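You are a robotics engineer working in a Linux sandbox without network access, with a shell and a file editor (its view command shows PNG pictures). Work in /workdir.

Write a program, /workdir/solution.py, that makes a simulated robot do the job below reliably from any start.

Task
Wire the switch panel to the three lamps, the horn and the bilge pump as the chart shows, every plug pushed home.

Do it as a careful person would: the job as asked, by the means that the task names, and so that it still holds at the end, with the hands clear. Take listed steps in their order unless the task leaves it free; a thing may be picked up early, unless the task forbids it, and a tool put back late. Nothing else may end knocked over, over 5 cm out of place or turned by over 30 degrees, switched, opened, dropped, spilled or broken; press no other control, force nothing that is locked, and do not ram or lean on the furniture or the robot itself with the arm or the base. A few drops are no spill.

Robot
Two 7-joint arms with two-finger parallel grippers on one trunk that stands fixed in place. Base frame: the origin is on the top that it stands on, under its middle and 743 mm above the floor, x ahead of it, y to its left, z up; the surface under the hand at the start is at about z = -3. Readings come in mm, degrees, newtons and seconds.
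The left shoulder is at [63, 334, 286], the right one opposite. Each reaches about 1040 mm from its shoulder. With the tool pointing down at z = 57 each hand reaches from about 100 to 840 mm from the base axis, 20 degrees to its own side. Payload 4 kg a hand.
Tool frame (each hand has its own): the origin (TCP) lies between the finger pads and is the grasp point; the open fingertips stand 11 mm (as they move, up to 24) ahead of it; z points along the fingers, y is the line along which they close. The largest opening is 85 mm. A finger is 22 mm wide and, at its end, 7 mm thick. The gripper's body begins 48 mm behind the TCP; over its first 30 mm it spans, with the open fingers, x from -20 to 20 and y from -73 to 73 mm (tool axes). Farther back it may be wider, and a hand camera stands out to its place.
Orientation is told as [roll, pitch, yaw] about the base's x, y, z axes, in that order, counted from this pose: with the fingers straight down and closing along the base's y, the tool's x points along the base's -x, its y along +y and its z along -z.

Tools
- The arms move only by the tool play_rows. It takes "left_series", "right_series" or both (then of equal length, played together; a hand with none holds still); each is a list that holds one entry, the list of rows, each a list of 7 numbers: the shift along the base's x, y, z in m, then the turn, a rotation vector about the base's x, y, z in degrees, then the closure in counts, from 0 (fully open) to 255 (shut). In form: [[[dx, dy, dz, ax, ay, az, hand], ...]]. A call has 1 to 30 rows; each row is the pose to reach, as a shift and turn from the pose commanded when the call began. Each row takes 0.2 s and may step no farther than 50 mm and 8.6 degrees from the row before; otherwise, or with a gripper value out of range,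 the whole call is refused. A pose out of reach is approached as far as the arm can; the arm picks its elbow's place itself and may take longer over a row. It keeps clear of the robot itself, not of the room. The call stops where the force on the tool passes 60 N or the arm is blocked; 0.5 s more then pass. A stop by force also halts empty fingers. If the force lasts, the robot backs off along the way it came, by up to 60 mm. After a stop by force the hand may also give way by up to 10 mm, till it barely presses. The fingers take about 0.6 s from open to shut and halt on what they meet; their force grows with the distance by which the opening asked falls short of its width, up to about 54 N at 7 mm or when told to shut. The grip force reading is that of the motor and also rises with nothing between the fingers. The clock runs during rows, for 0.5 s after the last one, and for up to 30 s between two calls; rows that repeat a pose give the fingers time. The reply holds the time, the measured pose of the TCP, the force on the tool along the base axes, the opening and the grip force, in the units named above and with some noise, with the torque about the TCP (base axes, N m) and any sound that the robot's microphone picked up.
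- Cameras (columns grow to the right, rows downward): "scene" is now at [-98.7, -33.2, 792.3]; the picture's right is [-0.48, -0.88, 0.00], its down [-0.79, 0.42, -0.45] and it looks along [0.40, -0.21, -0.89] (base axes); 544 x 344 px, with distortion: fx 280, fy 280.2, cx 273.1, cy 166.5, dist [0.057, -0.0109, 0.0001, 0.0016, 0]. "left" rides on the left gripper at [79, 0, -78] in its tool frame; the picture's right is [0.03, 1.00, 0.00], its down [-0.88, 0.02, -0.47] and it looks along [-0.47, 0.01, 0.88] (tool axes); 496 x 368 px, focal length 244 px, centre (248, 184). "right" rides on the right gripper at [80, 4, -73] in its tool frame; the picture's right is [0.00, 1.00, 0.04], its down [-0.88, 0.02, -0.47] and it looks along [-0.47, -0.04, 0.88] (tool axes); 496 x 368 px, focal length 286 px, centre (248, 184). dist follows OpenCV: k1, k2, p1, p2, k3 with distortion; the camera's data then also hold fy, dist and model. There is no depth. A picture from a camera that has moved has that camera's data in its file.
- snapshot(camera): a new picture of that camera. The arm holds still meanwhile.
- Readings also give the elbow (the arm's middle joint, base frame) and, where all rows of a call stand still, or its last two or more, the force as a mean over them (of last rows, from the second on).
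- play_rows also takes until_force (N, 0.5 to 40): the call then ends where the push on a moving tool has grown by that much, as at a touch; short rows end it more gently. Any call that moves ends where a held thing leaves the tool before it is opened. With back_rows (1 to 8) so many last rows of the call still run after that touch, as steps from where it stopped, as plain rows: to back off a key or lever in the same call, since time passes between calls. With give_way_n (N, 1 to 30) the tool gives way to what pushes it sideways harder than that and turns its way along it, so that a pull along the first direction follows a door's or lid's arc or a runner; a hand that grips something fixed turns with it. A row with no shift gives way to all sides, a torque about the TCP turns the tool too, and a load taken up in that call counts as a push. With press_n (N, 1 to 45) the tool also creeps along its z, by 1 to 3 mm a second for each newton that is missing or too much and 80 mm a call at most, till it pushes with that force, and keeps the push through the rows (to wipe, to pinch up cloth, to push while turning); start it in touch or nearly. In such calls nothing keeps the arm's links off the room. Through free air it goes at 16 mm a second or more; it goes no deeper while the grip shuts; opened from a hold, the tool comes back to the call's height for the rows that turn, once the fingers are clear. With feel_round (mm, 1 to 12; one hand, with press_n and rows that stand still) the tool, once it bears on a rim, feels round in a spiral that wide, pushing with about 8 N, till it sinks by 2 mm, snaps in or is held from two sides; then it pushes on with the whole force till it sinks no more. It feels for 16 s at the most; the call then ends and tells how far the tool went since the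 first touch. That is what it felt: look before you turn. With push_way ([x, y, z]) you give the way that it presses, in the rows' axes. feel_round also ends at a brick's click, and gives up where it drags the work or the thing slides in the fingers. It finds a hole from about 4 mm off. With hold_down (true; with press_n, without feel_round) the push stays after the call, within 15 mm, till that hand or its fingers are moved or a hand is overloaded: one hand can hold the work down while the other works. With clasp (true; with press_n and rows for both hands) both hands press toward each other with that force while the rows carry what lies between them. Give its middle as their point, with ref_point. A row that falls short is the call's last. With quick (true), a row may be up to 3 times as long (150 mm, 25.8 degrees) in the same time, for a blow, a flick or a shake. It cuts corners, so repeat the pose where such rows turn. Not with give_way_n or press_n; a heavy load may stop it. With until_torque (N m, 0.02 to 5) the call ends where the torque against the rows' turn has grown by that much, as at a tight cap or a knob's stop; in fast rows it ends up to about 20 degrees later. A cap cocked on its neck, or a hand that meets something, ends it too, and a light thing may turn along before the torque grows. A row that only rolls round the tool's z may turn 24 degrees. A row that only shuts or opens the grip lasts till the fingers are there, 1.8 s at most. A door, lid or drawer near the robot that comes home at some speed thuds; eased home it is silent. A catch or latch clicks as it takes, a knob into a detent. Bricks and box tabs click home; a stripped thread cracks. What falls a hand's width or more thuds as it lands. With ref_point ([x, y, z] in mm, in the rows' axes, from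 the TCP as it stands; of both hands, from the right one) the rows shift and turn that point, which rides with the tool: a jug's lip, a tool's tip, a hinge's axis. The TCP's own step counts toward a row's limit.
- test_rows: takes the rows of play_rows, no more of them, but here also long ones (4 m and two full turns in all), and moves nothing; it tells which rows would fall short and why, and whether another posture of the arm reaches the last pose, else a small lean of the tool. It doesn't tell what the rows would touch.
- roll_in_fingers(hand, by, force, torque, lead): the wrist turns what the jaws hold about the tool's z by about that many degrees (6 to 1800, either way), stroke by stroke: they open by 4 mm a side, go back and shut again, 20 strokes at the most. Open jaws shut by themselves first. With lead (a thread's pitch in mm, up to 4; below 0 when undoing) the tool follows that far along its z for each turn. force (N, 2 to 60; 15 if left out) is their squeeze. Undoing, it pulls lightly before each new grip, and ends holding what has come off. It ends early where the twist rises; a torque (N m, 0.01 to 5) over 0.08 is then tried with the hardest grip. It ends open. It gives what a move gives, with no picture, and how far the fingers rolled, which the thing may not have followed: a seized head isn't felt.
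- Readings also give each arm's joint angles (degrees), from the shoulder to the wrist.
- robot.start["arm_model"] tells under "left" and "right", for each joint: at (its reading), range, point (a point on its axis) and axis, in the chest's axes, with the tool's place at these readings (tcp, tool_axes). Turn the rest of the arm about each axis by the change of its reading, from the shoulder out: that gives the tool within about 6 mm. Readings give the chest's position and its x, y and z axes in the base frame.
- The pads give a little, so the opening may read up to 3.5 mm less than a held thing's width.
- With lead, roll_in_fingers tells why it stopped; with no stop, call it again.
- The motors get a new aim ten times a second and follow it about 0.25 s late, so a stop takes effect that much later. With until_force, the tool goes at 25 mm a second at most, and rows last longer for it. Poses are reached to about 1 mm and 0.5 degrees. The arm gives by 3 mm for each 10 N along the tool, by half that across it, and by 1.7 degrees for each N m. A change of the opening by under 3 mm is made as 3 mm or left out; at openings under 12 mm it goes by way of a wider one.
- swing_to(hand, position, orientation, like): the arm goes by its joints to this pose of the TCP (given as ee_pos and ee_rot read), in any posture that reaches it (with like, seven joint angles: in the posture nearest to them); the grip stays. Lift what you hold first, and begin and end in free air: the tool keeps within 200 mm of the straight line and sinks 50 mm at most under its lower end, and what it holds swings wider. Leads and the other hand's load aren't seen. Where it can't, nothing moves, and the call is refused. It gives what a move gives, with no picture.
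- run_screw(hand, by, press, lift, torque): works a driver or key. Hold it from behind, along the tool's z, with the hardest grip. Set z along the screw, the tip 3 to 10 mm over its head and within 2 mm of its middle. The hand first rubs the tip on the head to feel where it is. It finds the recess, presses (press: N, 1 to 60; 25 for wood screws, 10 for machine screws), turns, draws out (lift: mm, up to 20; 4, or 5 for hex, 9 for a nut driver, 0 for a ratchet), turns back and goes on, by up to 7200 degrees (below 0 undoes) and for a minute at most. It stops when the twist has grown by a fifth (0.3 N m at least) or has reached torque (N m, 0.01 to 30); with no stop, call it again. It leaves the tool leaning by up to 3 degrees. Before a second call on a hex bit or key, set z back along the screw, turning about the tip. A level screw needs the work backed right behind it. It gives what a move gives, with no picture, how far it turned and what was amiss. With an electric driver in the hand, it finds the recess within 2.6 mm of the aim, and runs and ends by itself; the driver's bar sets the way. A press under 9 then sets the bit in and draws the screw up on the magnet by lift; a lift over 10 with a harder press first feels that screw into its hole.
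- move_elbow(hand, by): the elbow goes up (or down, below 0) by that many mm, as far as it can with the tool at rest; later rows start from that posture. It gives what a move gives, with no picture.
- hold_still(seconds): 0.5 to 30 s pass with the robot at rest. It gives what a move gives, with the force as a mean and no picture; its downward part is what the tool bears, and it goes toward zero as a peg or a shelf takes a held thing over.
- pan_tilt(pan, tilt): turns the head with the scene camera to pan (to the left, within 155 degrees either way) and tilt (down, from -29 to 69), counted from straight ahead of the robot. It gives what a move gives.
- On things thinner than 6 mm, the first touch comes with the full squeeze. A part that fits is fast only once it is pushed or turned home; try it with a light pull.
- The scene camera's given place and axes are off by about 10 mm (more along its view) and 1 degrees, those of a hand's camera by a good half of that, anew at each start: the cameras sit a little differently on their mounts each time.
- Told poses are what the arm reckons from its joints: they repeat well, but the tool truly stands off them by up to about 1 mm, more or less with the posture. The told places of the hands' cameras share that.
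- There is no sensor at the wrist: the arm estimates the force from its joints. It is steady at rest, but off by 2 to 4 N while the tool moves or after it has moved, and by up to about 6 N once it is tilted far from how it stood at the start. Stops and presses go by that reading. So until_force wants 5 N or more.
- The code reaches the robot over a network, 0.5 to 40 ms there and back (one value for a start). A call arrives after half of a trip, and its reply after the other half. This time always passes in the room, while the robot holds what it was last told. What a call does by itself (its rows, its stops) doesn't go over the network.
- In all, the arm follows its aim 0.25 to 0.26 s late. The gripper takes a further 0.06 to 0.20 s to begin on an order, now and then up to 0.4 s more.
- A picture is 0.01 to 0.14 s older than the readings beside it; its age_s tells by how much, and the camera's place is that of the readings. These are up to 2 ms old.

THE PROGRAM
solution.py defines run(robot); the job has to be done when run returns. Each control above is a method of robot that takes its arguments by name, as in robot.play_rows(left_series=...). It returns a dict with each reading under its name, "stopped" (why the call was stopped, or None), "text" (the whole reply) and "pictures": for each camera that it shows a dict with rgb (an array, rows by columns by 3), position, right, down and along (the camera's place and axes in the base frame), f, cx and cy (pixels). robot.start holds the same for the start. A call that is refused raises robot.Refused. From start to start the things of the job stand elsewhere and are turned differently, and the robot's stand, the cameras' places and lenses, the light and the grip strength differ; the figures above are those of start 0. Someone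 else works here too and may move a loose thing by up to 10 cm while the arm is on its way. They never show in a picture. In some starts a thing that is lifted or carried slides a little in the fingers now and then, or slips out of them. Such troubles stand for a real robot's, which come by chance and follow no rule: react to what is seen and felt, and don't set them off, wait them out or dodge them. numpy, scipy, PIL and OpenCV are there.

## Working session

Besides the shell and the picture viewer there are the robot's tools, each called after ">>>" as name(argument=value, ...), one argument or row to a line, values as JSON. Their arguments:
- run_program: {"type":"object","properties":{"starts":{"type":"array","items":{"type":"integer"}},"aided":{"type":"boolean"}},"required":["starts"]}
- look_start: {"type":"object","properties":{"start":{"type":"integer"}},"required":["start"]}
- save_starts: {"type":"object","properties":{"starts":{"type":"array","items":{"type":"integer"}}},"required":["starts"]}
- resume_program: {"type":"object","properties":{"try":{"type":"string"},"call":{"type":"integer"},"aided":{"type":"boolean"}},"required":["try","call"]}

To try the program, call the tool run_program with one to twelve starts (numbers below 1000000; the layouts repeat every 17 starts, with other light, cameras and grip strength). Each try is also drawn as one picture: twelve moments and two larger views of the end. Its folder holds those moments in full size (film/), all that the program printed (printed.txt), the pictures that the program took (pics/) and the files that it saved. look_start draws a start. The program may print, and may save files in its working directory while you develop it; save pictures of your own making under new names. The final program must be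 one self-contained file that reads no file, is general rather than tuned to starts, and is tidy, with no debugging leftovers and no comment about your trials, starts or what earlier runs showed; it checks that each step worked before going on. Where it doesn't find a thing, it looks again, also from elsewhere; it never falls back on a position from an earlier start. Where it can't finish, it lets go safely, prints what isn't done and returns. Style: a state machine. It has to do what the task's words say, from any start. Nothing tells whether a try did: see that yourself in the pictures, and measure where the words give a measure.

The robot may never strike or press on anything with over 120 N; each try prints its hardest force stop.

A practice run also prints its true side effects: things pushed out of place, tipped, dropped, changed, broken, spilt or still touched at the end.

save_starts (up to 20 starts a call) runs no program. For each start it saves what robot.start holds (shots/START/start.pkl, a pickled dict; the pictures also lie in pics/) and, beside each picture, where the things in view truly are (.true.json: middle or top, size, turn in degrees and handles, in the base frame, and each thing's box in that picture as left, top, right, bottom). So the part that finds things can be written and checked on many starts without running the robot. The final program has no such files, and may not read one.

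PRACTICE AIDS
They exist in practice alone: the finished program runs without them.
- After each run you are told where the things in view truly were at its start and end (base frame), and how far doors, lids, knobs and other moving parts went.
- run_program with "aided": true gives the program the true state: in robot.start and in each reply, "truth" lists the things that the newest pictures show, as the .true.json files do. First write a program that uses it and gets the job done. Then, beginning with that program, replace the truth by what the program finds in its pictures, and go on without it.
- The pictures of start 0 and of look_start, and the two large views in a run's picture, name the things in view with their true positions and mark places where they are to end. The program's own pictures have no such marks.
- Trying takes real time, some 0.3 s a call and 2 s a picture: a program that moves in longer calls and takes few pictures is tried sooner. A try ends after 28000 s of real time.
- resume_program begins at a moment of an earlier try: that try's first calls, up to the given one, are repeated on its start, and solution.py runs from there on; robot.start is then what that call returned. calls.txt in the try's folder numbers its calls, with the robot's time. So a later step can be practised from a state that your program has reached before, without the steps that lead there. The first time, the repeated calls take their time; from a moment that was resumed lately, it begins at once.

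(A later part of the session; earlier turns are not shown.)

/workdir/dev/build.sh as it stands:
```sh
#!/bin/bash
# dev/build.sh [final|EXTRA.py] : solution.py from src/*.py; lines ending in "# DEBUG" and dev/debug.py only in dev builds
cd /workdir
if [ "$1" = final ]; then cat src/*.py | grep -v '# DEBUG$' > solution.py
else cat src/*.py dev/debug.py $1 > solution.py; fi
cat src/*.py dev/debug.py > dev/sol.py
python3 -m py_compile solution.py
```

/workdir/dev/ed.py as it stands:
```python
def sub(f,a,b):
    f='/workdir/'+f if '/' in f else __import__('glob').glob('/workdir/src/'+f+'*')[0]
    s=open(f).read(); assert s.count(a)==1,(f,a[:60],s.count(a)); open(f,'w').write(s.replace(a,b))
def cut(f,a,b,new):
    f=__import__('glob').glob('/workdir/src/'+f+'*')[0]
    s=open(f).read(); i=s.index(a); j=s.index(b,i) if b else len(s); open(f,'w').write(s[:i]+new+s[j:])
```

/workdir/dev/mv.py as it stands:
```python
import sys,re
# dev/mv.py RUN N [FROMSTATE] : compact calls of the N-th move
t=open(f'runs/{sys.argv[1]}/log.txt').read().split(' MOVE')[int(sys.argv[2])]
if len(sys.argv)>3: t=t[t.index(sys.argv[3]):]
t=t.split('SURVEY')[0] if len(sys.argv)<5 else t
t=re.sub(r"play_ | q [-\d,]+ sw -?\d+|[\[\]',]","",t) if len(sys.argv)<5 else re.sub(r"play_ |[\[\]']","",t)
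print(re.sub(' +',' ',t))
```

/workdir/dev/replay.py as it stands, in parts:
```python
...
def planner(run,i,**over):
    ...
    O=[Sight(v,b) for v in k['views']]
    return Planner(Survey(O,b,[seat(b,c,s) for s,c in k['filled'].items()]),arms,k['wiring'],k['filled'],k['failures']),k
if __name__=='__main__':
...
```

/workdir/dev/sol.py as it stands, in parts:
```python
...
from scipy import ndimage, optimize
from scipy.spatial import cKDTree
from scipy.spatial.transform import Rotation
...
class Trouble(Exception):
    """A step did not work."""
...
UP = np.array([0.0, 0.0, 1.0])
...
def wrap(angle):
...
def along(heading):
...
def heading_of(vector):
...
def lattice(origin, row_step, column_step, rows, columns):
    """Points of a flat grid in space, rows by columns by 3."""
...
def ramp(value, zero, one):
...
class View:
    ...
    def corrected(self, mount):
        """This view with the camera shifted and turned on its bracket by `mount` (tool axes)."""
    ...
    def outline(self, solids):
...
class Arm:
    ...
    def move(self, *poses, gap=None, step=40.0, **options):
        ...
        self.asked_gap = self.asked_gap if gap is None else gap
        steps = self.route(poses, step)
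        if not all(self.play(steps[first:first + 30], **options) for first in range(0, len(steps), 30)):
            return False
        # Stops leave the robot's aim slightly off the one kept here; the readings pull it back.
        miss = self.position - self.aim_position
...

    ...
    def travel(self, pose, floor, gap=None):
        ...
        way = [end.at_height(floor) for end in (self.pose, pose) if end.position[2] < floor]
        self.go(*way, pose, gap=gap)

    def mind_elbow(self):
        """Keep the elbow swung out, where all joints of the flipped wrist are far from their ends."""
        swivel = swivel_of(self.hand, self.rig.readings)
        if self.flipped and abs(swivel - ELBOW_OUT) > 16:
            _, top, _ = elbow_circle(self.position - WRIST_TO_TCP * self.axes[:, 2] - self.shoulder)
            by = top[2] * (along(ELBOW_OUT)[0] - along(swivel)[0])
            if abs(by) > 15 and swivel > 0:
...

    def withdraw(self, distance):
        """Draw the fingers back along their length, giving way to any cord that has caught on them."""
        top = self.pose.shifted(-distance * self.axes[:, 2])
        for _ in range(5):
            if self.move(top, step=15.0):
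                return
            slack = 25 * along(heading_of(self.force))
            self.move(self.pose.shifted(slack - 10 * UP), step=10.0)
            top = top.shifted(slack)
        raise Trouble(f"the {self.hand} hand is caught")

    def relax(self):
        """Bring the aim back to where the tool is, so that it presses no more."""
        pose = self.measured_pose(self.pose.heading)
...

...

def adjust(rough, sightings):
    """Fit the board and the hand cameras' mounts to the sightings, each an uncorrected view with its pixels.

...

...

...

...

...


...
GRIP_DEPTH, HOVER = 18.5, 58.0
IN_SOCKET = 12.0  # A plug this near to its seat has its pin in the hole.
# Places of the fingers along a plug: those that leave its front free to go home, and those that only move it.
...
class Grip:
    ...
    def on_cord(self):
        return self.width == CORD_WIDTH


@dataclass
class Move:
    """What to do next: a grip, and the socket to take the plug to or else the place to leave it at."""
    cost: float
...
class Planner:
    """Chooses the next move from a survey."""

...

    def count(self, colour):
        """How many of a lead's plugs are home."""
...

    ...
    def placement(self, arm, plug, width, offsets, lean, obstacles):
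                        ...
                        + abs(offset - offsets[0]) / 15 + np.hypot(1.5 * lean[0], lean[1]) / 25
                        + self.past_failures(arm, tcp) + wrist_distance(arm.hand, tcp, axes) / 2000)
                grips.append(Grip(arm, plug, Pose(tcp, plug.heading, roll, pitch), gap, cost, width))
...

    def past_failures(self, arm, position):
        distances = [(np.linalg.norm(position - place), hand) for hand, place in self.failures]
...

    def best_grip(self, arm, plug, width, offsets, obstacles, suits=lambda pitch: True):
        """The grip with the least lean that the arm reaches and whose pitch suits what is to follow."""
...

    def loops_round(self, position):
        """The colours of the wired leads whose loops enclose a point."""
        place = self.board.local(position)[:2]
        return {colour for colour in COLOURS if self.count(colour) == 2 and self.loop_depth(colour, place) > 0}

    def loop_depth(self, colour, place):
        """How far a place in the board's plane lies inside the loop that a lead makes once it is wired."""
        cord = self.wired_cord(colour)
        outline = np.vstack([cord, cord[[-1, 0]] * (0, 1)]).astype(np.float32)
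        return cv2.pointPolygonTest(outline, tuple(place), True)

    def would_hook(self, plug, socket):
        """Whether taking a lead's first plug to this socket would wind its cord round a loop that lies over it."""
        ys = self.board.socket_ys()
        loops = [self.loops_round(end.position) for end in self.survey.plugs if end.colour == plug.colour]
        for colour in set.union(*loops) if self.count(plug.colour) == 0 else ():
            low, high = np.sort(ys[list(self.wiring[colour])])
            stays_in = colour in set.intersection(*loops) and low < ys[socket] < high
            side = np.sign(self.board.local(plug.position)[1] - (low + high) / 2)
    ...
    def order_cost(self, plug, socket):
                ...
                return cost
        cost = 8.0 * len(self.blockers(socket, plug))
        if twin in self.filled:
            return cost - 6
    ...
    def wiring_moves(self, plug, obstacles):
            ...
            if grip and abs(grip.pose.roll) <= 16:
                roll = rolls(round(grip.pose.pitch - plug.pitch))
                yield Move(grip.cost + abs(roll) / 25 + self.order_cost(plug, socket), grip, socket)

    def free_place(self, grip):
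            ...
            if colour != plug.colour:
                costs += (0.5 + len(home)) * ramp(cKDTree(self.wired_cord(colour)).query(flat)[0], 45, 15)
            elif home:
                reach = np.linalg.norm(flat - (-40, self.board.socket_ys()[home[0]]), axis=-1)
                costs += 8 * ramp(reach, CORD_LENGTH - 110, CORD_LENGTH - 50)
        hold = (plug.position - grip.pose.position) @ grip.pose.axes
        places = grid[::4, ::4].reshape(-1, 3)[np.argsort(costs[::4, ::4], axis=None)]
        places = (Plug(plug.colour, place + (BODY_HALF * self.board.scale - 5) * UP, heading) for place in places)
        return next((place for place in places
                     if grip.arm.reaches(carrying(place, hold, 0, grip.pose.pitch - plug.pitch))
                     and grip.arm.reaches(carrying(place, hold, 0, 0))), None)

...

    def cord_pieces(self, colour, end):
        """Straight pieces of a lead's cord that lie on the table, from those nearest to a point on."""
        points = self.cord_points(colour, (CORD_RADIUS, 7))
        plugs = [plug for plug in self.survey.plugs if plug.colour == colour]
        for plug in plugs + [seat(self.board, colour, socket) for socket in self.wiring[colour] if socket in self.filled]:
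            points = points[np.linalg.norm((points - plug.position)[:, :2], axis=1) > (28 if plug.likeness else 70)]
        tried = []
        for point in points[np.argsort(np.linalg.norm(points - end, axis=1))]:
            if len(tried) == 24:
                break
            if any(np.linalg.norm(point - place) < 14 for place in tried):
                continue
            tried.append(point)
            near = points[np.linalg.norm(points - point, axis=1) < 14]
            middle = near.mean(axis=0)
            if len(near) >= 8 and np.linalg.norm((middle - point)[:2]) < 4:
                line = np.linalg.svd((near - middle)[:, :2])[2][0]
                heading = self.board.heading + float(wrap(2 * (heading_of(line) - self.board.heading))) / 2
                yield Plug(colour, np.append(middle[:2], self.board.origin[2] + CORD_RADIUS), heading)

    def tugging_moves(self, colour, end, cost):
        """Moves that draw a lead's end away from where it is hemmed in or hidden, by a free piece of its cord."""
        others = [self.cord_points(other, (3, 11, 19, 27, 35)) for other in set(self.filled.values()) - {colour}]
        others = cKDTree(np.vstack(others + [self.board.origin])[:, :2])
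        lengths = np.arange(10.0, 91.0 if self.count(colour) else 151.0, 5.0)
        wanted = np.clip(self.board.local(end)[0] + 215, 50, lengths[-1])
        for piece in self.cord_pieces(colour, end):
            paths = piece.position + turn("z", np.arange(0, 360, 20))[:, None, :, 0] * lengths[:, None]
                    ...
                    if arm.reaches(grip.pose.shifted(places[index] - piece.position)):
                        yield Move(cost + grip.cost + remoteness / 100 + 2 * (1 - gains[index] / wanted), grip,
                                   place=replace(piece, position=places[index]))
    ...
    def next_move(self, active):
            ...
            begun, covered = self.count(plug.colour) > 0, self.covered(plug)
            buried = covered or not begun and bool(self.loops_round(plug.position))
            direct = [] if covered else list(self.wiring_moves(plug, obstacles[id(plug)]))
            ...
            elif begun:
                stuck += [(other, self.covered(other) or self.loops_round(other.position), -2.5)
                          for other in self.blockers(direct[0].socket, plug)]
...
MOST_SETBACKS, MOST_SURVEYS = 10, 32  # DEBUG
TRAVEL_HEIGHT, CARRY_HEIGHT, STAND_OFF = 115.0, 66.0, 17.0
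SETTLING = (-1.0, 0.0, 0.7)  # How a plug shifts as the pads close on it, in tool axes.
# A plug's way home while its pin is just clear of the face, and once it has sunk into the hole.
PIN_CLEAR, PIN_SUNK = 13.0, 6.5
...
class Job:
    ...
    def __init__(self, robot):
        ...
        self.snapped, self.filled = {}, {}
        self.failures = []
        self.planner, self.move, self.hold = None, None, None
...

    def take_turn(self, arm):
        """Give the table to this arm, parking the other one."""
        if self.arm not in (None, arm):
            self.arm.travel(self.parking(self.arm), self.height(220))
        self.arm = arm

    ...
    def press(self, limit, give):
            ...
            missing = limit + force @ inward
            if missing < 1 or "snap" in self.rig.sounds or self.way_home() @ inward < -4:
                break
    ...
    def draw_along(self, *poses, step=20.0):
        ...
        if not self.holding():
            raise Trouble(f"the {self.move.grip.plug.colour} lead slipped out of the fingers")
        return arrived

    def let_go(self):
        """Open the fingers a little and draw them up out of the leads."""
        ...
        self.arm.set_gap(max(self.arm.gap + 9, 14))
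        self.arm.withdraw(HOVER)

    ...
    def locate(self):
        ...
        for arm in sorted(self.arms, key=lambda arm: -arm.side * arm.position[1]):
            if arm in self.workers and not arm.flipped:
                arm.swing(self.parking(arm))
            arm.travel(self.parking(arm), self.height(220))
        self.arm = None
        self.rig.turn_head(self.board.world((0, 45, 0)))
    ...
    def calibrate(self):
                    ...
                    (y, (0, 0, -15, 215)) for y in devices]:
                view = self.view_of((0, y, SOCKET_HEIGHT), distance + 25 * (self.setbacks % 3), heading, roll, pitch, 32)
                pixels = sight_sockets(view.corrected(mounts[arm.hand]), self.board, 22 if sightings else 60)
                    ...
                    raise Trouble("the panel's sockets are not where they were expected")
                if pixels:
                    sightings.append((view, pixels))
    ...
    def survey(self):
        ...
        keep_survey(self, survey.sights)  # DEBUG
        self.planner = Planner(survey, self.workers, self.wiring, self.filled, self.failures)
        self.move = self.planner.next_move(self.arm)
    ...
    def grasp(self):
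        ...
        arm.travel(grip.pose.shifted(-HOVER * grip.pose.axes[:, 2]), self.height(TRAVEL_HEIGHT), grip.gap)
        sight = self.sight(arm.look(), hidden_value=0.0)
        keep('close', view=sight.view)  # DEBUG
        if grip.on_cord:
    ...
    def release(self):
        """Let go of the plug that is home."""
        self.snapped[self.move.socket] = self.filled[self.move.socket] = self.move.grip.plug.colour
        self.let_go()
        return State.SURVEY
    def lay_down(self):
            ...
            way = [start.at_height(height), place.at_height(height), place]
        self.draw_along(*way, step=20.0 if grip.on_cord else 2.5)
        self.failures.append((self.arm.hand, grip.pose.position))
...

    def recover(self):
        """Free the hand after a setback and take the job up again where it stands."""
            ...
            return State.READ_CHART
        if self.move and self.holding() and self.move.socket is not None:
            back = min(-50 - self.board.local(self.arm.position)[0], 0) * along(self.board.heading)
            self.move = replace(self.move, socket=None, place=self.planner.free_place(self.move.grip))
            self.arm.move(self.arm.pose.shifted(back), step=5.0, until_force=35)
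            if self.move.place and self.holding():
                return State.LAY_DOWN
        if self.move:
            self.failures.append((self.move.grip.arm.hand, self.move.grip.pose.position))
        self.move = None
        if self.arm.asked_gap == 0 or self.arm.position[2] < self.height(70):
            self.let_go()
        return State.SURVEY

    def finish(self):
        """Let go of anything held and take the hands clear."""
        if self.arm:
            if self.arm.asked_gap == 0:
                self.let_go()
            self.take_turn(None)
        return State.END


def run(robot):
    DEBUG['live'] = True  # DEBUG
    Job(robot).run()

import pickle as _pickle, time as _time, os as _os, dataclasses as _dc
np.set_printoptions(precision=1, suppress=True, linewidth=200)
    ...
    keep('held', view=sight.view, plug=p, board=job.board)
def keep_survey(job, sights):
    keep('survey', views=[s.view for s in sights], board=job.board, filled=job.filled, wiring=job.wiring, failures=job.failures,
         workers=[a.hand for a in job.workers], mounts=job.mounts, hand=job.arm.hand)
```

>>> resume_program(
  try="017_start16",
  call=355,
)

```text
start 16: the program ran to its end; ended at 591 s after 10 calls; force stops 0; side effects: none; picture: runs/020_start16/film.png
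truly, at the start (base frame, mm): red lead middle [198.0, 122.0, -4.0]; red plug middle [300.0, 146.0, -1.0], turned -89.0 degrees; red plug middle [298.0, 101.0, -1.0], turned -88.0 degrees; yellow lead middle [247.0, 268.0, -5.0]; yellow plug middle [361.0, 263.0, -1.0], turned -112.0 degrees; yellow plug middle [323.0, 209.0, -1.0], turned -103.0 degrees; white lead middle [160.0, -161.0, -5.0]; white plug middle [256.0, -149.0, -1.0], turned -106.0 degrees; white plug middle [257.0, -190.0, -1.0], turned -106.0 degrees; brown lead middle [198.0, -229.0, -3.0]; brown plug middle [310.0, -256.0, -1.0], turned -113.0 degrees; brown plug middle [271.0, -278.0, -1.0], turned -102.0 degrees; green lead middle [219.0, 56.0, -5.0]; green plug middle [346.0, 74.0, -1.0], turned -105.0 degrees; green plug middle [269.0, -50.0, -1.0], turned -142.0 degrees; wiring chart middle [624.0, -26.0, 139.0], turned -101.0 degrees
truly, at the end (base frame, mm): red lead middle [261.0, 67.0, 2.0]; red plug middle [324.0, 152.0, -1.0], turned -61.0 degrees; red plug middle [385.0, 44.0, 28.0], turned -99.0 degrees; yellow lead middle [312.0, 134.0, 32.0]; yellow plug middle [411.0, 231.0, 29.0], turned -96.0 degrees; yellow plug middle [377.0, -2.0, 29.0], turned -103.0 degrees; white lead middle [159.0, -162.0, -5.0]; white plug middle [257.0, -149.0, -1.0], turned -104.0 degrees; white plug middle [257.0, -190.0, -1.0], turned -104.0 degrees; brown lead middle [256.0, -156.0, 13.0]; brown plug middle [364.0, -97.0, 28.0], turned -98.0 degrees; brown plug middle [341.0, -243.0, 28.0], turned -99.0 degrees; green lead middle [250.0, -233.0, 16.0]; green plug middle [327.0, -337.0, 28.0], turned -99.0 degrees; wiring chart middle [624.0, -26.0, 139.0], turned -101.0 degrees
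[290.7 147.2 128.7] [ 30.9  -3.4 -26.8]
[333.9 139.1 134.1] [-1.2  0.  -0.3]
[344.7 139.5 178.9] [-1.4 -0.3 -1.8]
```

```bash
cd /workdir && python3 dev/sv.py 020_start16:close:2 020_start16:close:3
```

```text
(no output)
```

View /workdir/view/sv.png

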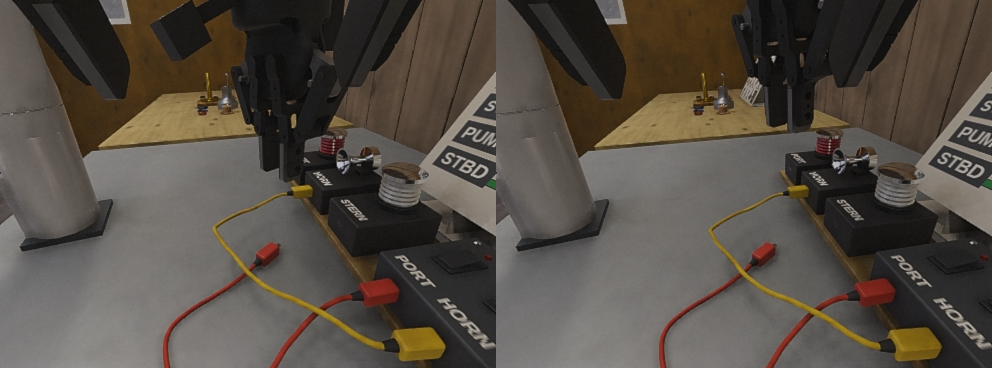

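```bash
cd /workdir && cat > dev/top.py <<'E'
import sys; sys.path.insert(0,'dev')
from sol import *
# dev/top.py RUN I,J,K [y0 y1] -> view/sv.png : top-down mosaics of surveys (1.5 mm/px)
K=[k for k in kept('runs/'+sys.argv[1]) if k['tag']=='survey'];y0,y1=map(int,sys.argv[3:5]) if len(sys.argv)>3 else (-330,420);I=[];c=1.25 if y1-y0<500 else 1.5
for i in map(int,sys.argv[2].split(',')):
    k=K[i];b=k['board'];G=b.world(lattice((10,y1,8),(-c,0,0),(0,-c,0),int(400/c),int((y1-y0)/c)));best=np.full(G.shape[:2],1e9);im=np.zeros(G.shape,np.uint8)
    for v in k['views']:
        ok=v.sample((~v.outline(gripper_solids(v.tcp,v.tool,v.gap,2)[1:])).astype(np.float32),G)>0.99
        d=np.where(ok,np.linalg.norm((G-v.position)[...,:2],axis=-1),2e9);m=d<best;im[m]=v.sample(v.rgb,G)[m];best[m]=d[m]
    cv2.putText(im,f's{i}',(3,im.shape[0]-5),0,0.6,(0,0,255),2);im[:,-1]=0;I.append(im)
n=min(len(I),1500//I[0].shape[1]);I+=[0*I[0]]*(-len(I)%n)
cv2.imwrite('view/sv.png',np.vstack([np.hstack(I[j:j+n]) for j in range(0,len(I),n)])[...,::-1])
E
python3 dev/top.py 017_start12 7,8,9,12,13,14,15,16,17,18 -40 330
```

```text
(no output)
```

View /workdir/view/sv.png

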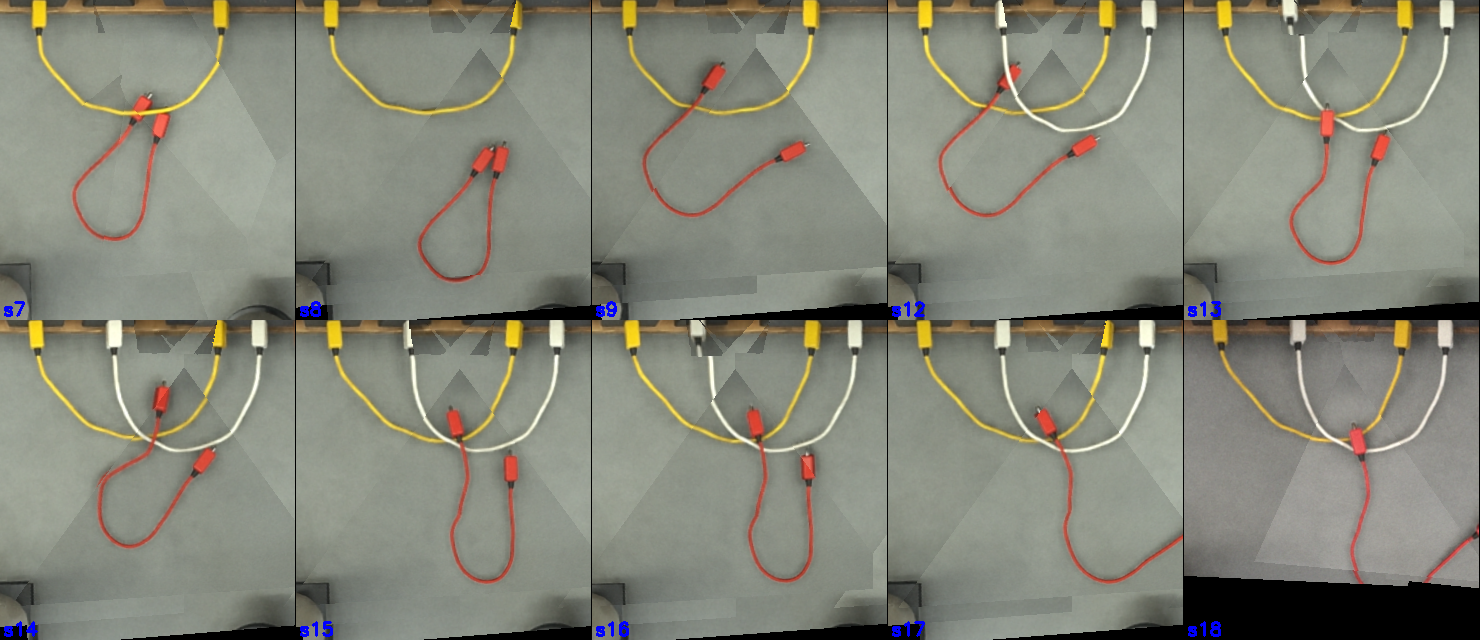

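```bash
cd /workdir && for m in 15 16 18; do python3 dev/mv.py 017_start12 $m | tail -n +5 | cut -c1-110; done; python3 dev/mv.py 017_start15 12 CARRY | cut -c1-110;  python3 dev/sv.py 017_start12:close:15 017_start15:close:10 017_start15:held:-1
```

```text
 #471 t750.3 l 247.0 183.3 19.4 -0.1 5.0 -38.4 F 0.4 2.3 3.1 g 20.7 until_force 
 #472 t751.4 l 246.9 183.6 19.9 -0.2 5.0 -38.4 F 0.4 1.5 3.0 g 3.2 
LAY_DOWN
 #473 t752.9 l 246.6 183.2 26.4 -0.1 5.0 -38.4 F 0.1 1.2 1.4 g 3.2 until_force 
 #474 t758.4 l 164.9 110.8 26.8 0.6 4.2 -37.7 F 8.4 1.1 1.5 g 3.2 until_force stopped in row 7 (left hand): th
 #475 t760.4 l 167.3 111.0 27.1 0.8 4.2 -37.3 F -1.3 0.5 0.1 g 14.5 
 #476 t761.7 l 164.1 108.9 84.4 0.1 4.9 -38.3 F -1.2 1.2 -1.8 g 14.5 

 #490 t779.6 l 255.5 103.2 19.0 0.0 0.1 5.0 F -0.7 0.6 2.2 g 20.4 until_force 
 #491 t780.7 l 255.5 103.3 18.9 0.0 0.1 5.0 F -0.6 0.7 2.3 g 3.2 
LAY_DOWN
 #492 t781.5 l 255.2 103.3 25.0 0.0 0.1 5.1 F -1.7 0.2 0.9 g 3.2 until_force 
 #493 t783.5 l 236.8 94.9 26.0 0.0 -0.8 5.4 F 2.7 1.6 2.8 g 3.2 until_force stopped in row 2 (left hand): the 
 #494 t785.5 l 238.7 95.2 26.2 0.0 -1.1 5.5 F -2.2 0.0 0.8 g 14.5 
 #495 t786.8 l 233.2 95.7 83.7 0.0 -0.2 5.2 F -0.9 3.2 0.3 g 14.5 

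 #525 t830.5 move_ r 338.8 -525.7 350.3 0.2 0.1 -0.1 F -0.2 -1.5 -0.2 g 84.8 
 #526 t836.2 r 195.6 93.6 76.9 -0.2 0.3 -17.8 F 0.0 -0.2 0.9 g 20.7 
 #528 t837.0 r 195.2 92.9 69.1 0.2 -0.2 -17.8 F 0.6 0.3 -0.1 g 20.7 
 #529 t839.8 r 195.7 93.1 19.1 0.2 -0.1 -17.8 F 0.4 -1.5 0.7 g 20.7 until_force 
 #530 t840.9 r 195.7 93.1 19.1 0.2 -0.1 -17.8 F 0.7 -1.5 0.7 g 3.2 
LAY_DOWN
 #531 t841.7 r 195.7 92.8 25.5 0.2 -0.1 -17.8 F 0.0 -1.6 1.1 g 3.2 until_force 
 #532 t844.0 r 166.9 104.6 25.8 0.0 -0.1 -18.5 F -0.1 -0.8 1.9 g 3.2 until_force stopped in row 3 (right hand)
 #533 t845.1 r 167.0 103.4 25.8 0.0 -0.1 -18.0 F 0.1 0.0 0.9 g 14.5 
 #534 t847.2 r 166.7 103.5 82.2 0.0 -0.1 -18.0 F -0.2 -1.2 -0.4 g 14.5 

CARRY
 #394 t601.8 l 348.5 12.3 80.3 0.2 1.3 70.1 F -0.5 0.3 -2.5 g 15.5 until_force 
 #395 t602.5 l 348.7 13.4 79.9 -0.1 1.8 70.1 F -0.1 -0.1 -1.1 g 15.5 until_force 
 #396 t605.5 l 366.6 -46.2 79.8 0.0 0.1 -0.3 F -0.8 2.6 -0.8 g 15.5 until_force 
 #397 t607.8 l 412.7 -45.7 80.3 -0.1 0.2 -0.2 F -1.5 0.4 -0.5 g 15.2 until_force 
 #398 t609.6 l 412.0 -45.8 52.6 0.0 0.2 -0.2 F -0.7 0.3 0.7 g 15.2 until_force 
 held -5.7 0. 20.8 seen dx -3.2 L0.57 true-est -4.6 -0.2 1.2 yaw 0 tilt 81
FIND_HOLE
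 #400 t610.4 l 415.9 -46.5 52.6 0.0 -0.3 0.3 F 0.0 0.5 -1.3 g 15.2 
 #401 t611.1 l 416.0 -45.6 52.8 0.0 0.2 -0.2 F 0.1 -0.3 -1.1 g 15.2 
 #402 t612.0 l 416.8 -46.8 53.1 0.0 -0.2 -0.2 F -0.3 0.2 -0.2 g 15.2 
 #403 t612.9 l 419.8 -45.9 53.1 0.0 0.2 0.4 F -0.5 -0.4 -0.6 g 15.2 
 #404 t613.8 l 421.9 -46.0 53.2 0.0 -0.3 -0.2 F -1.3 -0.1 -0.5 g 15.2 
 #405 t614.7 l 424.6 -45.9 53.2 0.0 0.2 -0.1 F -1.4 -0.4 -0.4 g 15.2 
 #406 t615.6 l 424.7 -46.4 53.2 0.2 0.2 0.3 F -4.8 1.5 0.2 g 15.2 
 #407 t616.6 l 424.9 -46.2 53.4 -0.1 0.0 -0.3 F -7.4 0.7 0.9 g 15.2 
 #408 t622.1 l 427.7 -46.0 54.9 -0.1 -0.4 -0.1 F -5.1 2.1 2.3 g 15.2 
 way left 1.3 {}
PUSH
 #409 t623.0 l 428.6 -46.0 55.3 0.0 0.6 -0.1 F -10.5 2.7 1.7 g 15.2 
 #410 t623.9 l 429.0 -45.9 55.3 0.3 0.5 -0.5 F -16.8 3.3 2.8 g 15.2 
 #411 t624.8 l 429.1 -45.9 55.3 0.0 0.4 -0.2 F -23.6 3.9 2.9 g 15.2 
 #412 t625.7 l 429.2 -46.0 55.4 0.1 0.7 0.1 F -29.5 4.7 4.4 g 15.2 
 #413 t626.6 l 430.6 -46.0 54.5 -0.2 0.4 -0.1 F -33.3 3.9 1.9 g 15.2 
 #414 t627.5 l 430.8 -45.9 54.4 0.0 0.5 -0.1 F -33.6 2.8 2.1 g 15.2 
 #415 t628.5 l 431.0 -46.1 54.3 0.0 0.5 0.4 F -34.2 2.5 0.3 g 15.2 
 #416 t629.4 l 431.3 -46.2 54.4 -0.2 0.7 0.3 F -33.4 3.5 0.7 g 15.2 
 #417 t630.8 l 431.6 -46.0 54.0 -0.1 0.5 0.3 F -1.7 1.2 -2.3 g 15.2 stopped in row 2 (left hand): the arm was 
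 #418 t631.9 l 431.6 -46.0 53.9 -0.1 0.5 0.3 F -0.2 1.5 -2.4 g 15.2 
 way left -2.2 
 #419 t633.2 l 429.7 -45.9 52.0 0.0 -5.0 -0.1 F 3.6 1.3 -2.1 g 15.2 
 #420 t634.1 l 429.9 -46.0 52.1 0.1 -4.5 -0.2 F -4.7 3.0 1.2 g 15.2 
 #421 t635.0 l 432.4 -45.8 52.1 -0.2 -5.0 0.1 F -9.4 2.7 1.6 g 15.2 {heard: snap}
 #422 t635.9 l 432.4 -45.8 52.1 -0.2 -5.0 0.1 F -1.0 1.5 -0.4 g 15.2 
 way left -5.0 snap
 hole 5. 0.2 -0.2
RELEASE
 #423 t637.0 l 432.4 -45.7 52.1 -0.2 -5.0 0.1 F -0.8 1.5 -0.2 g 24.1 
 #424 t638.3 l 427.1 -45.9 109.8 -0.2 -5.0 0.1 F -0.4 1.7 -3.0 g 24.1 
```

View /workdir/view/sv.png

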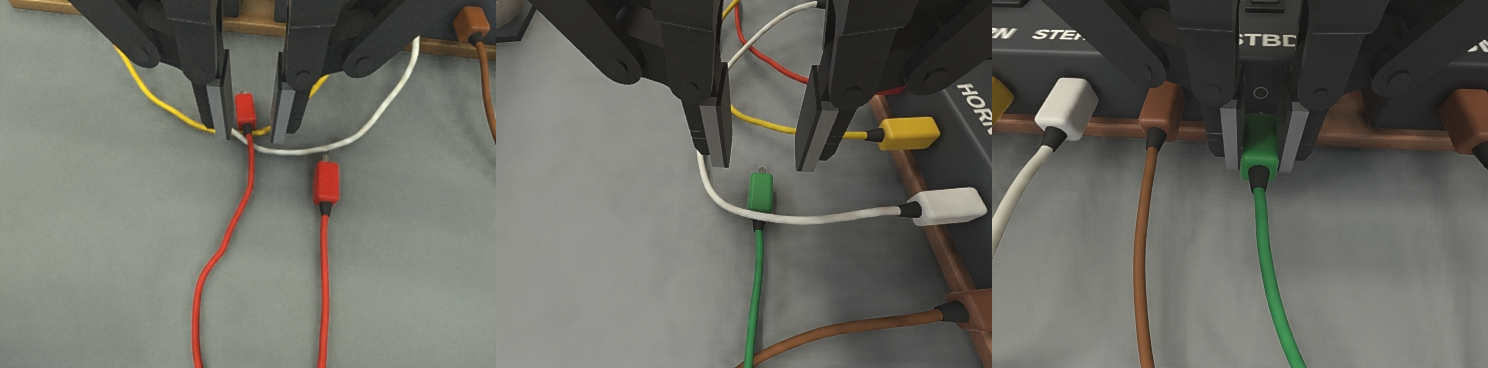

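```bash
cd /workdir && cat > dev/tugs.py <<'E'
import sys,re,glob,numpy as np
for d in sorted(sum([glob.glob(f'runs/{a}_*') for a in sys.argv[1:]],[])):
    out=[]
    for n,t in enumerate(open(d+'/log.txt').read().split(' MOVE')[1:],1):
        h=t.split('\n')[0]
        if ' w7 ' in h and 'LAY_DOWN' in t:
            L=t.split('LAY_DOWN\n')[1].split('\n');P=[np.array(eval(re.search(r'\[.*?\]',l)[0])) for l in L[:2]]
            a,b=[np.array(eval(x)) for x in re.findall(r'\((-?\d+,-?\d+)',h)]
            out.append(f"m{n}{h.split()[2][0]}:{np.linalg.norm(P[1]-P[0]):.0f}"+(f"/{np.linalg.norm(a-b):.0f}!" if 'stopped' in L[1] else ''))
    print(d[5:],*out)
E
python3 dev/tugs.py 016 017
```

```text
016_start0 m8r:86 m9r:111 m10r:72 m17w:7/90! m18w:57 m19w:38/91! m22w:8/90! m23w:38/90!
016_start3 m9w:44/60! m10w:55
016_start5 m8b:136 m11w:127 m12w:86
016_start7 m10g:100 m13r:49/149!
016_start8
016_start9
017_start11
017_start12 m4w:142 m8r:85 m10w:55 m13r:97/150! m15r:109/150! m16r:20/75! m17r:100 m18r:31/86! m19r:51
017_start13
017_start15 m9g:116
017_start16 m12w:80
017_start4 m9y:111
017_start7 m7g:100 m8g:90 m11y:151 m12y:121
```

```bash
cd /workdir && cat > /tmp/e.py <<'E'
import sys; sys.path.insert(0,'dev')
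from ed import *
# --- arm
sub('20','''        steps = self.route(poses, step)
        if not all(self.play(steps[first:first + 30], **options) for first in range(0, len(steps), 30)):
            return False
''','''        steps, rows = self.route(poses, step), min(int(320 / step), 30)
        for first in range(0, len(steps), rows):
            if first:
                self.mind_elbow()
            if not self.play(steps[first:first + rows], **options):
                return False
''')
sub('20','''        self.go(*way, pose, gap=gap)

''','''        self.go(*way, pose, gap=gap)

    @property
    def strained(self):
        """Whether the arm has left the posture in which it reaches the whole table."""
        return not (self.flipped and 20 < swivel_of(self.hand, self.rig.readings) < 115)

''')
cut('20','    def withdraw(self, distance):','    def relax(self):','''    def withdraw(self, distance):
        """Draw the fingers back along their length, giving way to any cord that has caught on them."""
        top = self.pose.shifted(-distance * self.axes[:, 2])
        for limit in (10, 10, 15, 25, 40):
            before = self.force
            if self.move(top, step=15.0, until_force=limit):
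                return
            start = self.position
            self.move(self.pose.shifted(45 * along(heading_of(self.force - before))), step=15.0, until_force=15)
            top = top.shifted(self.position - start + 25 * UP)
        raise Trouble(f"the {self.hand} hand is caught")

''')
# --- sockets
sub('35','''def adjust(rough''','''def first_sighting(view, rough):
    """The pixels of the sockets in a view of the panel, for a board whose place is only roughly known."""
    panel = set(range(len(PANEL_SOCKETS)))
    boards = [replace(rough, origin=rough.world((depth, 0, 0))) for depth in (0, -20, 20, -40, 40, -60)]
    for pixels in (sight_sockets(view, board, 60) for board in boards):
        if panel <= set(pixels):
            return {socket: pixels[socket] for socket in panel}
    raise Trouble("the panel's sockets are not where they were expected")


def adjust(rough''')
cut('70','''                view = self.view_of((0, y, SOCKET_HEIGHT)''','''                if pixels:''','''                distance += 25 * (self.setbacks % 3)
                view = self.view_of((0, y, SOCKET_HEIGHT), distance, heading, roll, pitch, 32)
                pixels = (sight_sockets(view.corrected(mounts[arm.hand]), self.board, 22) if sightings
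                          else first_sighting(view, rough))
                keep('socket', view=view, board=self.board); log(' sockets', list(pixels))  # DEBUG
''')
sub('70','''            if arm in self.workers and not arm.flipped:
                arm.swing(self.parking(arm))
            arm.travel(self.parking(arm), self.height(220))
''','''            self.park(arm)
''')
sub('70','''            self.arm.travel(self.parking(self.arm), self.height(220))
''','''            self.park(self.arm)
''')
sub('70','''    def take_turn(self, arm):''','''    def park(self, arm):
        """Take an arm aside, and back into its working posture if it has left that."""
        if arm in self.workers and arm.strained:
            if arm.position[2] < self.height(250):
                arm.move(arm.pose.at_height(self.height(300)))
            arm.swing(self.parking(arm))
        arm.travel(self.parking(arm), self.height(220))

    def take_turn(self, arm):''')
sub('70','''    def let_go(self):''','''    def let_go(self, rise):''')
sub('70','self.arm.withdraw(HOVER)','self.arm.withdraw(rise)')
sub('70','''= self.move.grip.plug.colour
        self.let_go()''','''= self.move.grip.plug.colour
        self.let_go(HOVER)''')
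cut('70','''        self.draw_along(*way, step=20.0 if''','''    def recover''','''        arrived = self.draw_along(*way, step=20.0 if grip.on_cord else 2.5)
        self.tried.append(grip)
        self.let_go(HOVER if arrived else CLEAR_OF_CORDS)
        return State.SURVEY

''')
sub('70','''            raise Trouble(f"the {self.move.grip.plug.colour} lead slipped out of the fingers")
''','''            raise Trouble(f"the {self.move.grip.plug.colour} lead slipped out of the fingers")
        if not arrived:
            self.snagged.append(self.move.grip)
''')
cut('70','''        if self.move and self.holding() and self.move.socket''','''def run(robot)''','''        if self.move and self.holding() and self.move.socket is not None:
            grip = self.move.grip
            held_back = bool(self.snagged) and self.snagged[-1] is grip
            self.move = replace(self.move, socket=None, place=grip.plug if held_back else self.planner.free_place(grip))
            back = min(-50 - self.board.local(self.arm.position)[0], 0) * along(self.board.heading)
            self.arm.move(self.arm.pose.shifted(back), step=5.0, until_force=40)
            if self.move.place and self.holding():
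                return State.LAY_DOWN
        if self.move:
            self.tried.append(self.move.grip)
        self.move = None
        if self.arm.asked_gap == 0 or self.arm.position[2] < self.height(70):
            self.let_go(CLEAR_OF_CORDS if self.hold is not None else HOVER)
        if self.arm.strained:
            self.park(self.arm)
        return State.SURVEY

    def finish(self):
        """Let go of anything held and take the hands clear."""
        if self.arm:
            if self.arm.asked_gap == 0:
                self.let_go(CLEAR_OF_CORDS)
            self.take_turn(None)
        return State.END


''')
sub('70','TRAVEL_HEIGHT, CARRY_HEIGHT, STAND_OFF = 115.0, 66.0, 17.0','TRAVEL_HEIGHT, CARRY_HEIGHT, CLEAR_OF_CORDS, STAND_OFF = 115.0, 66.0, 160.0, 17.0')
sub('70','self.failures = []','self.tried, self.snagged = [], []')
sub('70','self.filled, self.failures)','self.filled, self.tried, self.snagged)')
sub('70','@ inward < -4:','@ inward < -8:')
sub('70','''        sight = self.sight(arm.look(), hidden_value=0.0)
''','''        arm.mind_elbow()
        sight = self.sight(arm.look(), hidden_value=0.0)
''')
sub('70','''SETTLING = (-1.0, 0.0, 0.7)  # How a plug shifts as the pads close on it, in tool axes.
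''','')
# --- planner
sub('60','IN_SOCKET = 12.0','SETTLING = (-1.0, 0.0, 0.7)  # How a plug shifts as the pads close on it, in tool axes.\nIN_SOCKET = 12.0')
cut('60','''    """Chooses the next move from a survey."""''','    def count(self','''    """Chooses the next move from a survey, avoiding grips like those that were `tried` before or got `snagged`."""

    def __init__(self, survey, arms, wiring, filled, tried, snagged):
        self.survey, self.board, self.arms = survey, survey.board, arms
        self.wiring, self.filled, self.tried, self.snagged = wiring, filled, tried, snagged
        self.hanging = {colour: self.cord_points(colour, (3, 11, 19, 27, 35)) for colour in set(filled.values())}

''')
sub('60','self.past_failures(arm, tcp)','self.bad_record(arm, tcp, plug.colour, width)')
cut('60','    def past_failures(','    def best_grip(','''    def bad_record(self, arm, position, colour, width):
        """The cost of repeating a grip that has not helped."""
        distances = [(np.linalg.norm(position - grip.pose.position), grip.arm) for grip in self.tried]
        return (sum((1.5 * (distance < 5) + (distance < 30)) * (1 if by is arm else 0.6) for distance, by in distances)
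                + 3 * sum(grip.plug.colour == colour and grip.width == width for grip in self.snagged))

''')
cut('60','    def loops_round(','    def loop_depth(','''    def loops_round(self, position):
        """The colours of the wired leads whose loops enclose a point."""
        place = self.board.local(position)[:2]
        cords = {colour: self.board.local(points)[:, :2] - place for colour, points in self.hanging.items()
                 if self.count(colour) == 2 and self.loop_depth(colour, place) > -35}
        return {colour for colour, cord in cords.items() if ((cord[:, 0] < 0) & (np.abs(cord[:, 1]) < 6)).sum() > 3}

    def spans(self, colour, socket):
        """Whether a socket lies between the two sockets of a lead."""
        ys = self.board.socket_ys()
        return np.prod(ys[list(self.wiring[colour])] - ys[socket]) < 0

    def fenced_in(self, plug):
        """Whether a plug lies in a wired lead's loop which it or its twin has yet to leave."""
        sockets = set(self.wiring[plug.colour]) - set(self.filled)
        return not all(self.spans(colour, socket) for colour in self.loops_round(plug.position) for socket in sockets)

''')
sub('60','colour in set.intersection(*loops) and low < ys[socket] < high','colour in set.intersection(*loops) and self.spans(colour, socket)')
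sub('60','''        cost = 8.0 * len(self.blockers(socket, plug))
''','''        fenced_in = any(self.fenced_in(end) for end in self.survey.plugs if end.colour == plug.colour)
        cost = 8.0 * len(self.blockers(socket, plug)) + 6.0 * fenced_in
''')
sub('60','''                roll = rolls(round(grip.pose.pitch - plug.pitch))
                yield Move(grip.cost + abs(roll) / 25 + self.order_cost(plug, socket), grip, socket)
''','''                roll = roll_at(arm, self.board, target, grip.hold + SETTLING, grip.pose.pitch - plug.pitch)
                if roll is not None:
                    yield Move(grip.cost + abs(roll) / 25 + self.order_cost(plug, socket), grip, socket)
''')
sub('60','''        return self.width == CORD_WIDTH
''','''        return self.width == CORD_WIDTH

    @property
    def hold(self):
        return (self.plug.position - self.pose.position) @ self.pose.axes * (1, 0, 1)
''')
sub('60','''        hold = (plug.position - grip.pose.position) @ grip.pose.axes
''','')
sub('60','carrying(place, hold, 0, grip','carrying(place, grip.hold, 0, grip')
sub('60','carrying(place, hold, 0, 0)','carrying(place, grip.hold, 0, 0)')
sub('60','''                costs += (0.5 + len(home)) * ramp(cKDTree(self.wired_cord(colour)).query(flat)[0], 45, 15)
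''','''                inside = np.vstack([self.wired_cord(colour) * (share, 1) for share in np.linspace(0.2, 1, 7)])
                costs += (0.7 + 3 * len(home)) * ramp(cKDTree(inside).query(flat)[0], 45, 15)
''')
sub('60','''        others = [self.cord_points(other, (3, 11, 19, 27, 35)) for other in set(self.filled.values()) - {colour}]
''','''        others = [points for other, points in self.hanging.items() if other != colour]
''')
cut('60','    def cord_pieces(','    def tugging_moves(','''    def cord_pieces(self, colour, end):
        """Straight pieces of a lead's cord that lie on the table, each with its distance along the cord from an end."""
        points = np.vstack([end, self.cord_points(colour, (CORD_RADIUS, 7))[:3000]])
        plugs = [plug for plug in self.survey.plugs if plug.colour == colour]
        for plug in plugs + [seat(self.board, colour, socket) for socket in self.wiring[colour] if socket in self.filled]:
            clear = np.linalg.norm((points - plug.position)[:, :2], axis=1) > (28 if plug.likeness else 70)
            points = np.vstack([end, points[clear]])
        hops = distance_matrix(points[:, :2], points[:, :2]) + 0.01
        ways = csgraph.dijkstra(hops * (1 + 4 * ramp(hops, 8, 30)), indices=0)
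        tried = []
        for index in np.argsort(ways):
            point = points[index]
            if len(tried) == 24:
                break
            if any(np.linalg.norm(point - place) < 14 for place in tried):
                continue
            tried.append(point)
            near = points[np.linalg.norm(points - point, axis=1) < 14]
            middle = near.mean(axis=0)
            if len(near) >= 8 and np.linalg.norm((middle - point)[:2]) < 4:
                line = np.linalg.svd((near - middle)[:, :2])[2][0]
                heading = self.board.heading + float(wrap(2 * (heading_of(line) - self.board.heading))) / 2
                yield Plug(colour, np.append(middle[:2], self.board.origin[2] + CORD_RADIUS), heading), ways[index]

''')
sub('60','for piece in self.cord_pieces(colour, end):','for piece, way in self.cord_pieces(colour, end):')
sub('60','remoteness / 100','way / 100')
sub('00','from scipy.spatial import cKDTree','from scipy.sparse import csgraph\nfrom scipy.spatial import cKDTree, distance_matrix')
sub('60','buried = covered or not begun and bool(self.loops_round(plug.position))','buried = covered or self.fenced_in(plug)')
sub('60','self.covered(other) or self.loops_round(other.position)','self.covered(other) or self.fenced_in(other)')
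sub('dev/debug.py','failures=job.failures,','tried=[_G(g) for g in job.tried], snagged=[_G(g) for g in job.snagged],')
sub('dev/debug.py','def keep_survey','def _G(g): return replace(g, arm=g.arm.hand)\ndef keep_survey')
sub('dev/replay.py',"k['failures'])","*[[replace(g,arm=next(a for a in arms if a.hand==g.arm)) for g in k.get(n,[])] for n in ('tried','snagged')])")
E
python3 /tmp/e.py && dev/build.sh && python3 dev/replay.py 017_start16:6 017_start16:7 017_start12:8 017_start12:14 017_start12:16 017_start15:10 016_start0:16 && cat > /tmp/t.py <<'E'
import sys,glob; sys.path.insert(0,'dev')
from sol import *
for r in sorted(glob.glob('runs/01[5-7]*')):
    K=[k for k in kept(r) if k['tag']=='socket'];k=K[0];B=K[-1]['board']
    out=[]
    for d in ((0,0),(25,20),(-25,-25)):
        rough=replace(k['board'],origin=k['board'].world((*d,0)))
        try:
            b=adjust(rough,[(k['view'],first_sighting(k['view'],rough))])[0];out.append(B.local(b.origin).round().astype(int))
        except Trouble: out.append('none')
    print(r[5:],B.local(k['board'].origin).round().astype(int),*out)
E
python3 /tmp/t.py
```

```text
017_start16:6 0.7s [1, 3, 4, 6, 8, 9] 4
    4.8 l r(-154,167,2 h14 p0 L0.00) w7 a0 g21 r0 p0 c0.6 -> r(-216,96,2 h14 p0 L0.00)
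    4.9 l r(-166,164,2 h8 p0 L0.00) w7 a0 g21 r0 p0 c0.5 -> r(-232,89,2 h8 p0 L0.00)
017_start16:7 0.4s [0, 1, 3, 4, 6, 8, 9] 3
    -0.7 l r(-150,157,2 h22 p0 L0.00) w7 a0 g21 r0 p0 c0.6 -> r(-229,114,2 h22 p0 L0.00)
    -0.7 r r(-150,157,2 h22 p0 L0.00) w7 a0 g21 r0 p0 c0.7 -> r(-239,143,2 h22 p0 L0.00)
017_start12:8 0.9s [1, 3, 4, 6, 8, 9] 4
    4.8 l r(-191,98,8 h-34 p0 L0.76) w15 a-19 g25 r0 p0 c1.8 -> r(-102,316,8 h-34 p0 L0.00)
    4.8 r r(-191,98,8 h-34 p0 L0.76) w15 a-19 g25 r0 p0 c1.9 -> r(-166,236,8 h-34 p0 L0.00)
017_start12:14 0.6s [1, 2, 3, 4, 6, 7, 8, 9] 2
    5.3 l r(-162,157,2 h-61 p0 L0.00) w7 a0 g18 r0 p0 c0.6 -> r(-264,68,2 h-61 p0 L0.00)
    5.3 l r(-169,170,2 h-64 p0 L0.00) w7 a0 g21 r0 p0 c0.5 -> r(-274,78,2 h-64 p0 L0.00)
017_start12:16 0.6s [1, 2, 3, 4, 6, 7, 8, 9] 2
    5.0 l r(-172,115,2 h6 p0 L0.00) w7 a0 g21 r0 p0 c0.6 -> r(-242,88,2 h6 p0 L0.00)
    5.0 r r(-172,115,2 h6 p0 L0.00) w7 a0 g21 r0 p0 c0.7 -> r(-242,88,2 h6 p0 L0.00)
017_start15:10 0.1s [0, 1, 2, 3, 5, 6, 7, 8, 9] 1
    1.0 l g(-109,26,12 h81 p3 L0.74) w15 a-4 g29 r0 p3 c1.0 -> 4
    1.1 r g(-109,26,12 h81 p3 L0.74) w15 a-4 g29 r0 p3 c1.1 -> 4
016_start0:16 0.3s [0, 1, 2, 3, 4, 5, 6, 8, 9] 1
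    0.1 l w(-168,-77,2 h-43 p0 L0.00) w7 a0 g21 r0 p0 c0.8 -> w(-258,-76,2 h-43 p0 L0.00)
    0.2 l w(-178,-64,2 h-61 p0 L0.00) w7 a0 g21 r0 p0 c0.6 -> w(-268,-63,2 h-61 p0 L0.00)
015_start0 [ 2 -9 -3] [0 5 1] [3 7 0] [-3  4  2]
015_start1 [ 19 -10  -5] [-4 -1 -3] [-2  1 -4] [-7 -2 -2]
015_start10 [  5 -14  -3] [ 0 -4  0] [ 3 -2 -1] [-3 -5  1]
015_start14 [ 19 -20   3] [ 5 -1  2] [7 0 0] [ 2 -3  3]
015_start2 [-12  -2   4] [2 1 1] [ 6  2 -1] [-1  0  2]
015_start6 [ 9 13  3] [-1  3  6] [2 3 5] [-3  1  7]
016_start0 [  3 -10  -3] [1 5 1] [3 7 0] [-2  4  3]
016_start3 [4 0 3] [ 2 -3 -1] [ 5 -2 -2] [-1 -5  1]
016_start5 [-8 21  4] [1 4 2] [4 5 0] [-2  3  3]
016_start7 [9 6 0] [ 6  2 -3] [10  3 -4] [ 4  0 -2]
016_start8 [-2  1 -4] [10  5 -3] [14  6 -5] [ 7  3 -2]
016_start9 [ 18 -12   1] [-2  2  2] [1 3 1] [-4  0  3]
017_start11 [-2  4  0] [-29   8  -2] [-26   9  -3] [-31   7  -1]
017_start12 [25  0  1] [ 1 -2  1] [ 3 -1  0] [-2 -3  2]
017_start13 [ 32 -18  -3] [ 6  6 -5] [ 9  7 -6] [ 4  4 -3]
017_start15 [-9  7 -1] [ 2 -6 -3] [ 5 -5 -4] [-1 -8 -2]
017_start16 [0 0 3] [-1  6  5] [1 7 4] [-4  4  6]
017_start4 [ 8 12  2] [ 2  1 -4] [ 5  2 -5] [-1  0 -2]
017_start7 [8 6 0] [ 7  2 -3] [ 9  3 -4] [ 4  1 -2]
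```

```bash
cd /workdir && cat > /tmp/t.py <<'E'
import sys;sys.path.insert(0,'dev')
from replay import *
P,k=planner('017_start15',10);p=P.survey.plugs[0];end=p.world(np.array([BOOT_END,0,0]))
for pc,w in P.cord_pieces('green',end):
    g=P.best_grip(P.arms[0],pc,CORD_WIDTH,(0.,),P.obstacles(pc,CORD_WIDTH));print(sol._P(P.board,pc),round(w),g and round(g.cost,1))
for z in (3,7,11,15,19,25,31): print(z,np.unique((P.board.local(P.cord_points('green',(z,)))[:,1]//20*20).astype(int)))
E
python3 /tmp/t.py; python3 dev/top.py 017_start15 8,9,10,11 -320 130
```

```text
3 [ 0 20 40]
7 [-140  -80  -60  -40  -20    0   20   40]
11 [-200 -180 -160 -140 -120 -100  -80  -60  -40  -20    0   20   40]
15 [-240 -220 -200 -180 -160 -140 -120 -100  -80  -60  -40  -20    0   20   40]
19 [-320 -260 -240 -220 -200 -180 -160 -140 -120 -100  -80  -60  -40  -20    0   20   40]
25 [-320 -300 -280 -260 -240 -220 -200 -180 -160 -140 -120 -100  -80  -60    0   20   40]
31 [-320 -300 -280 -260    0   20]
```

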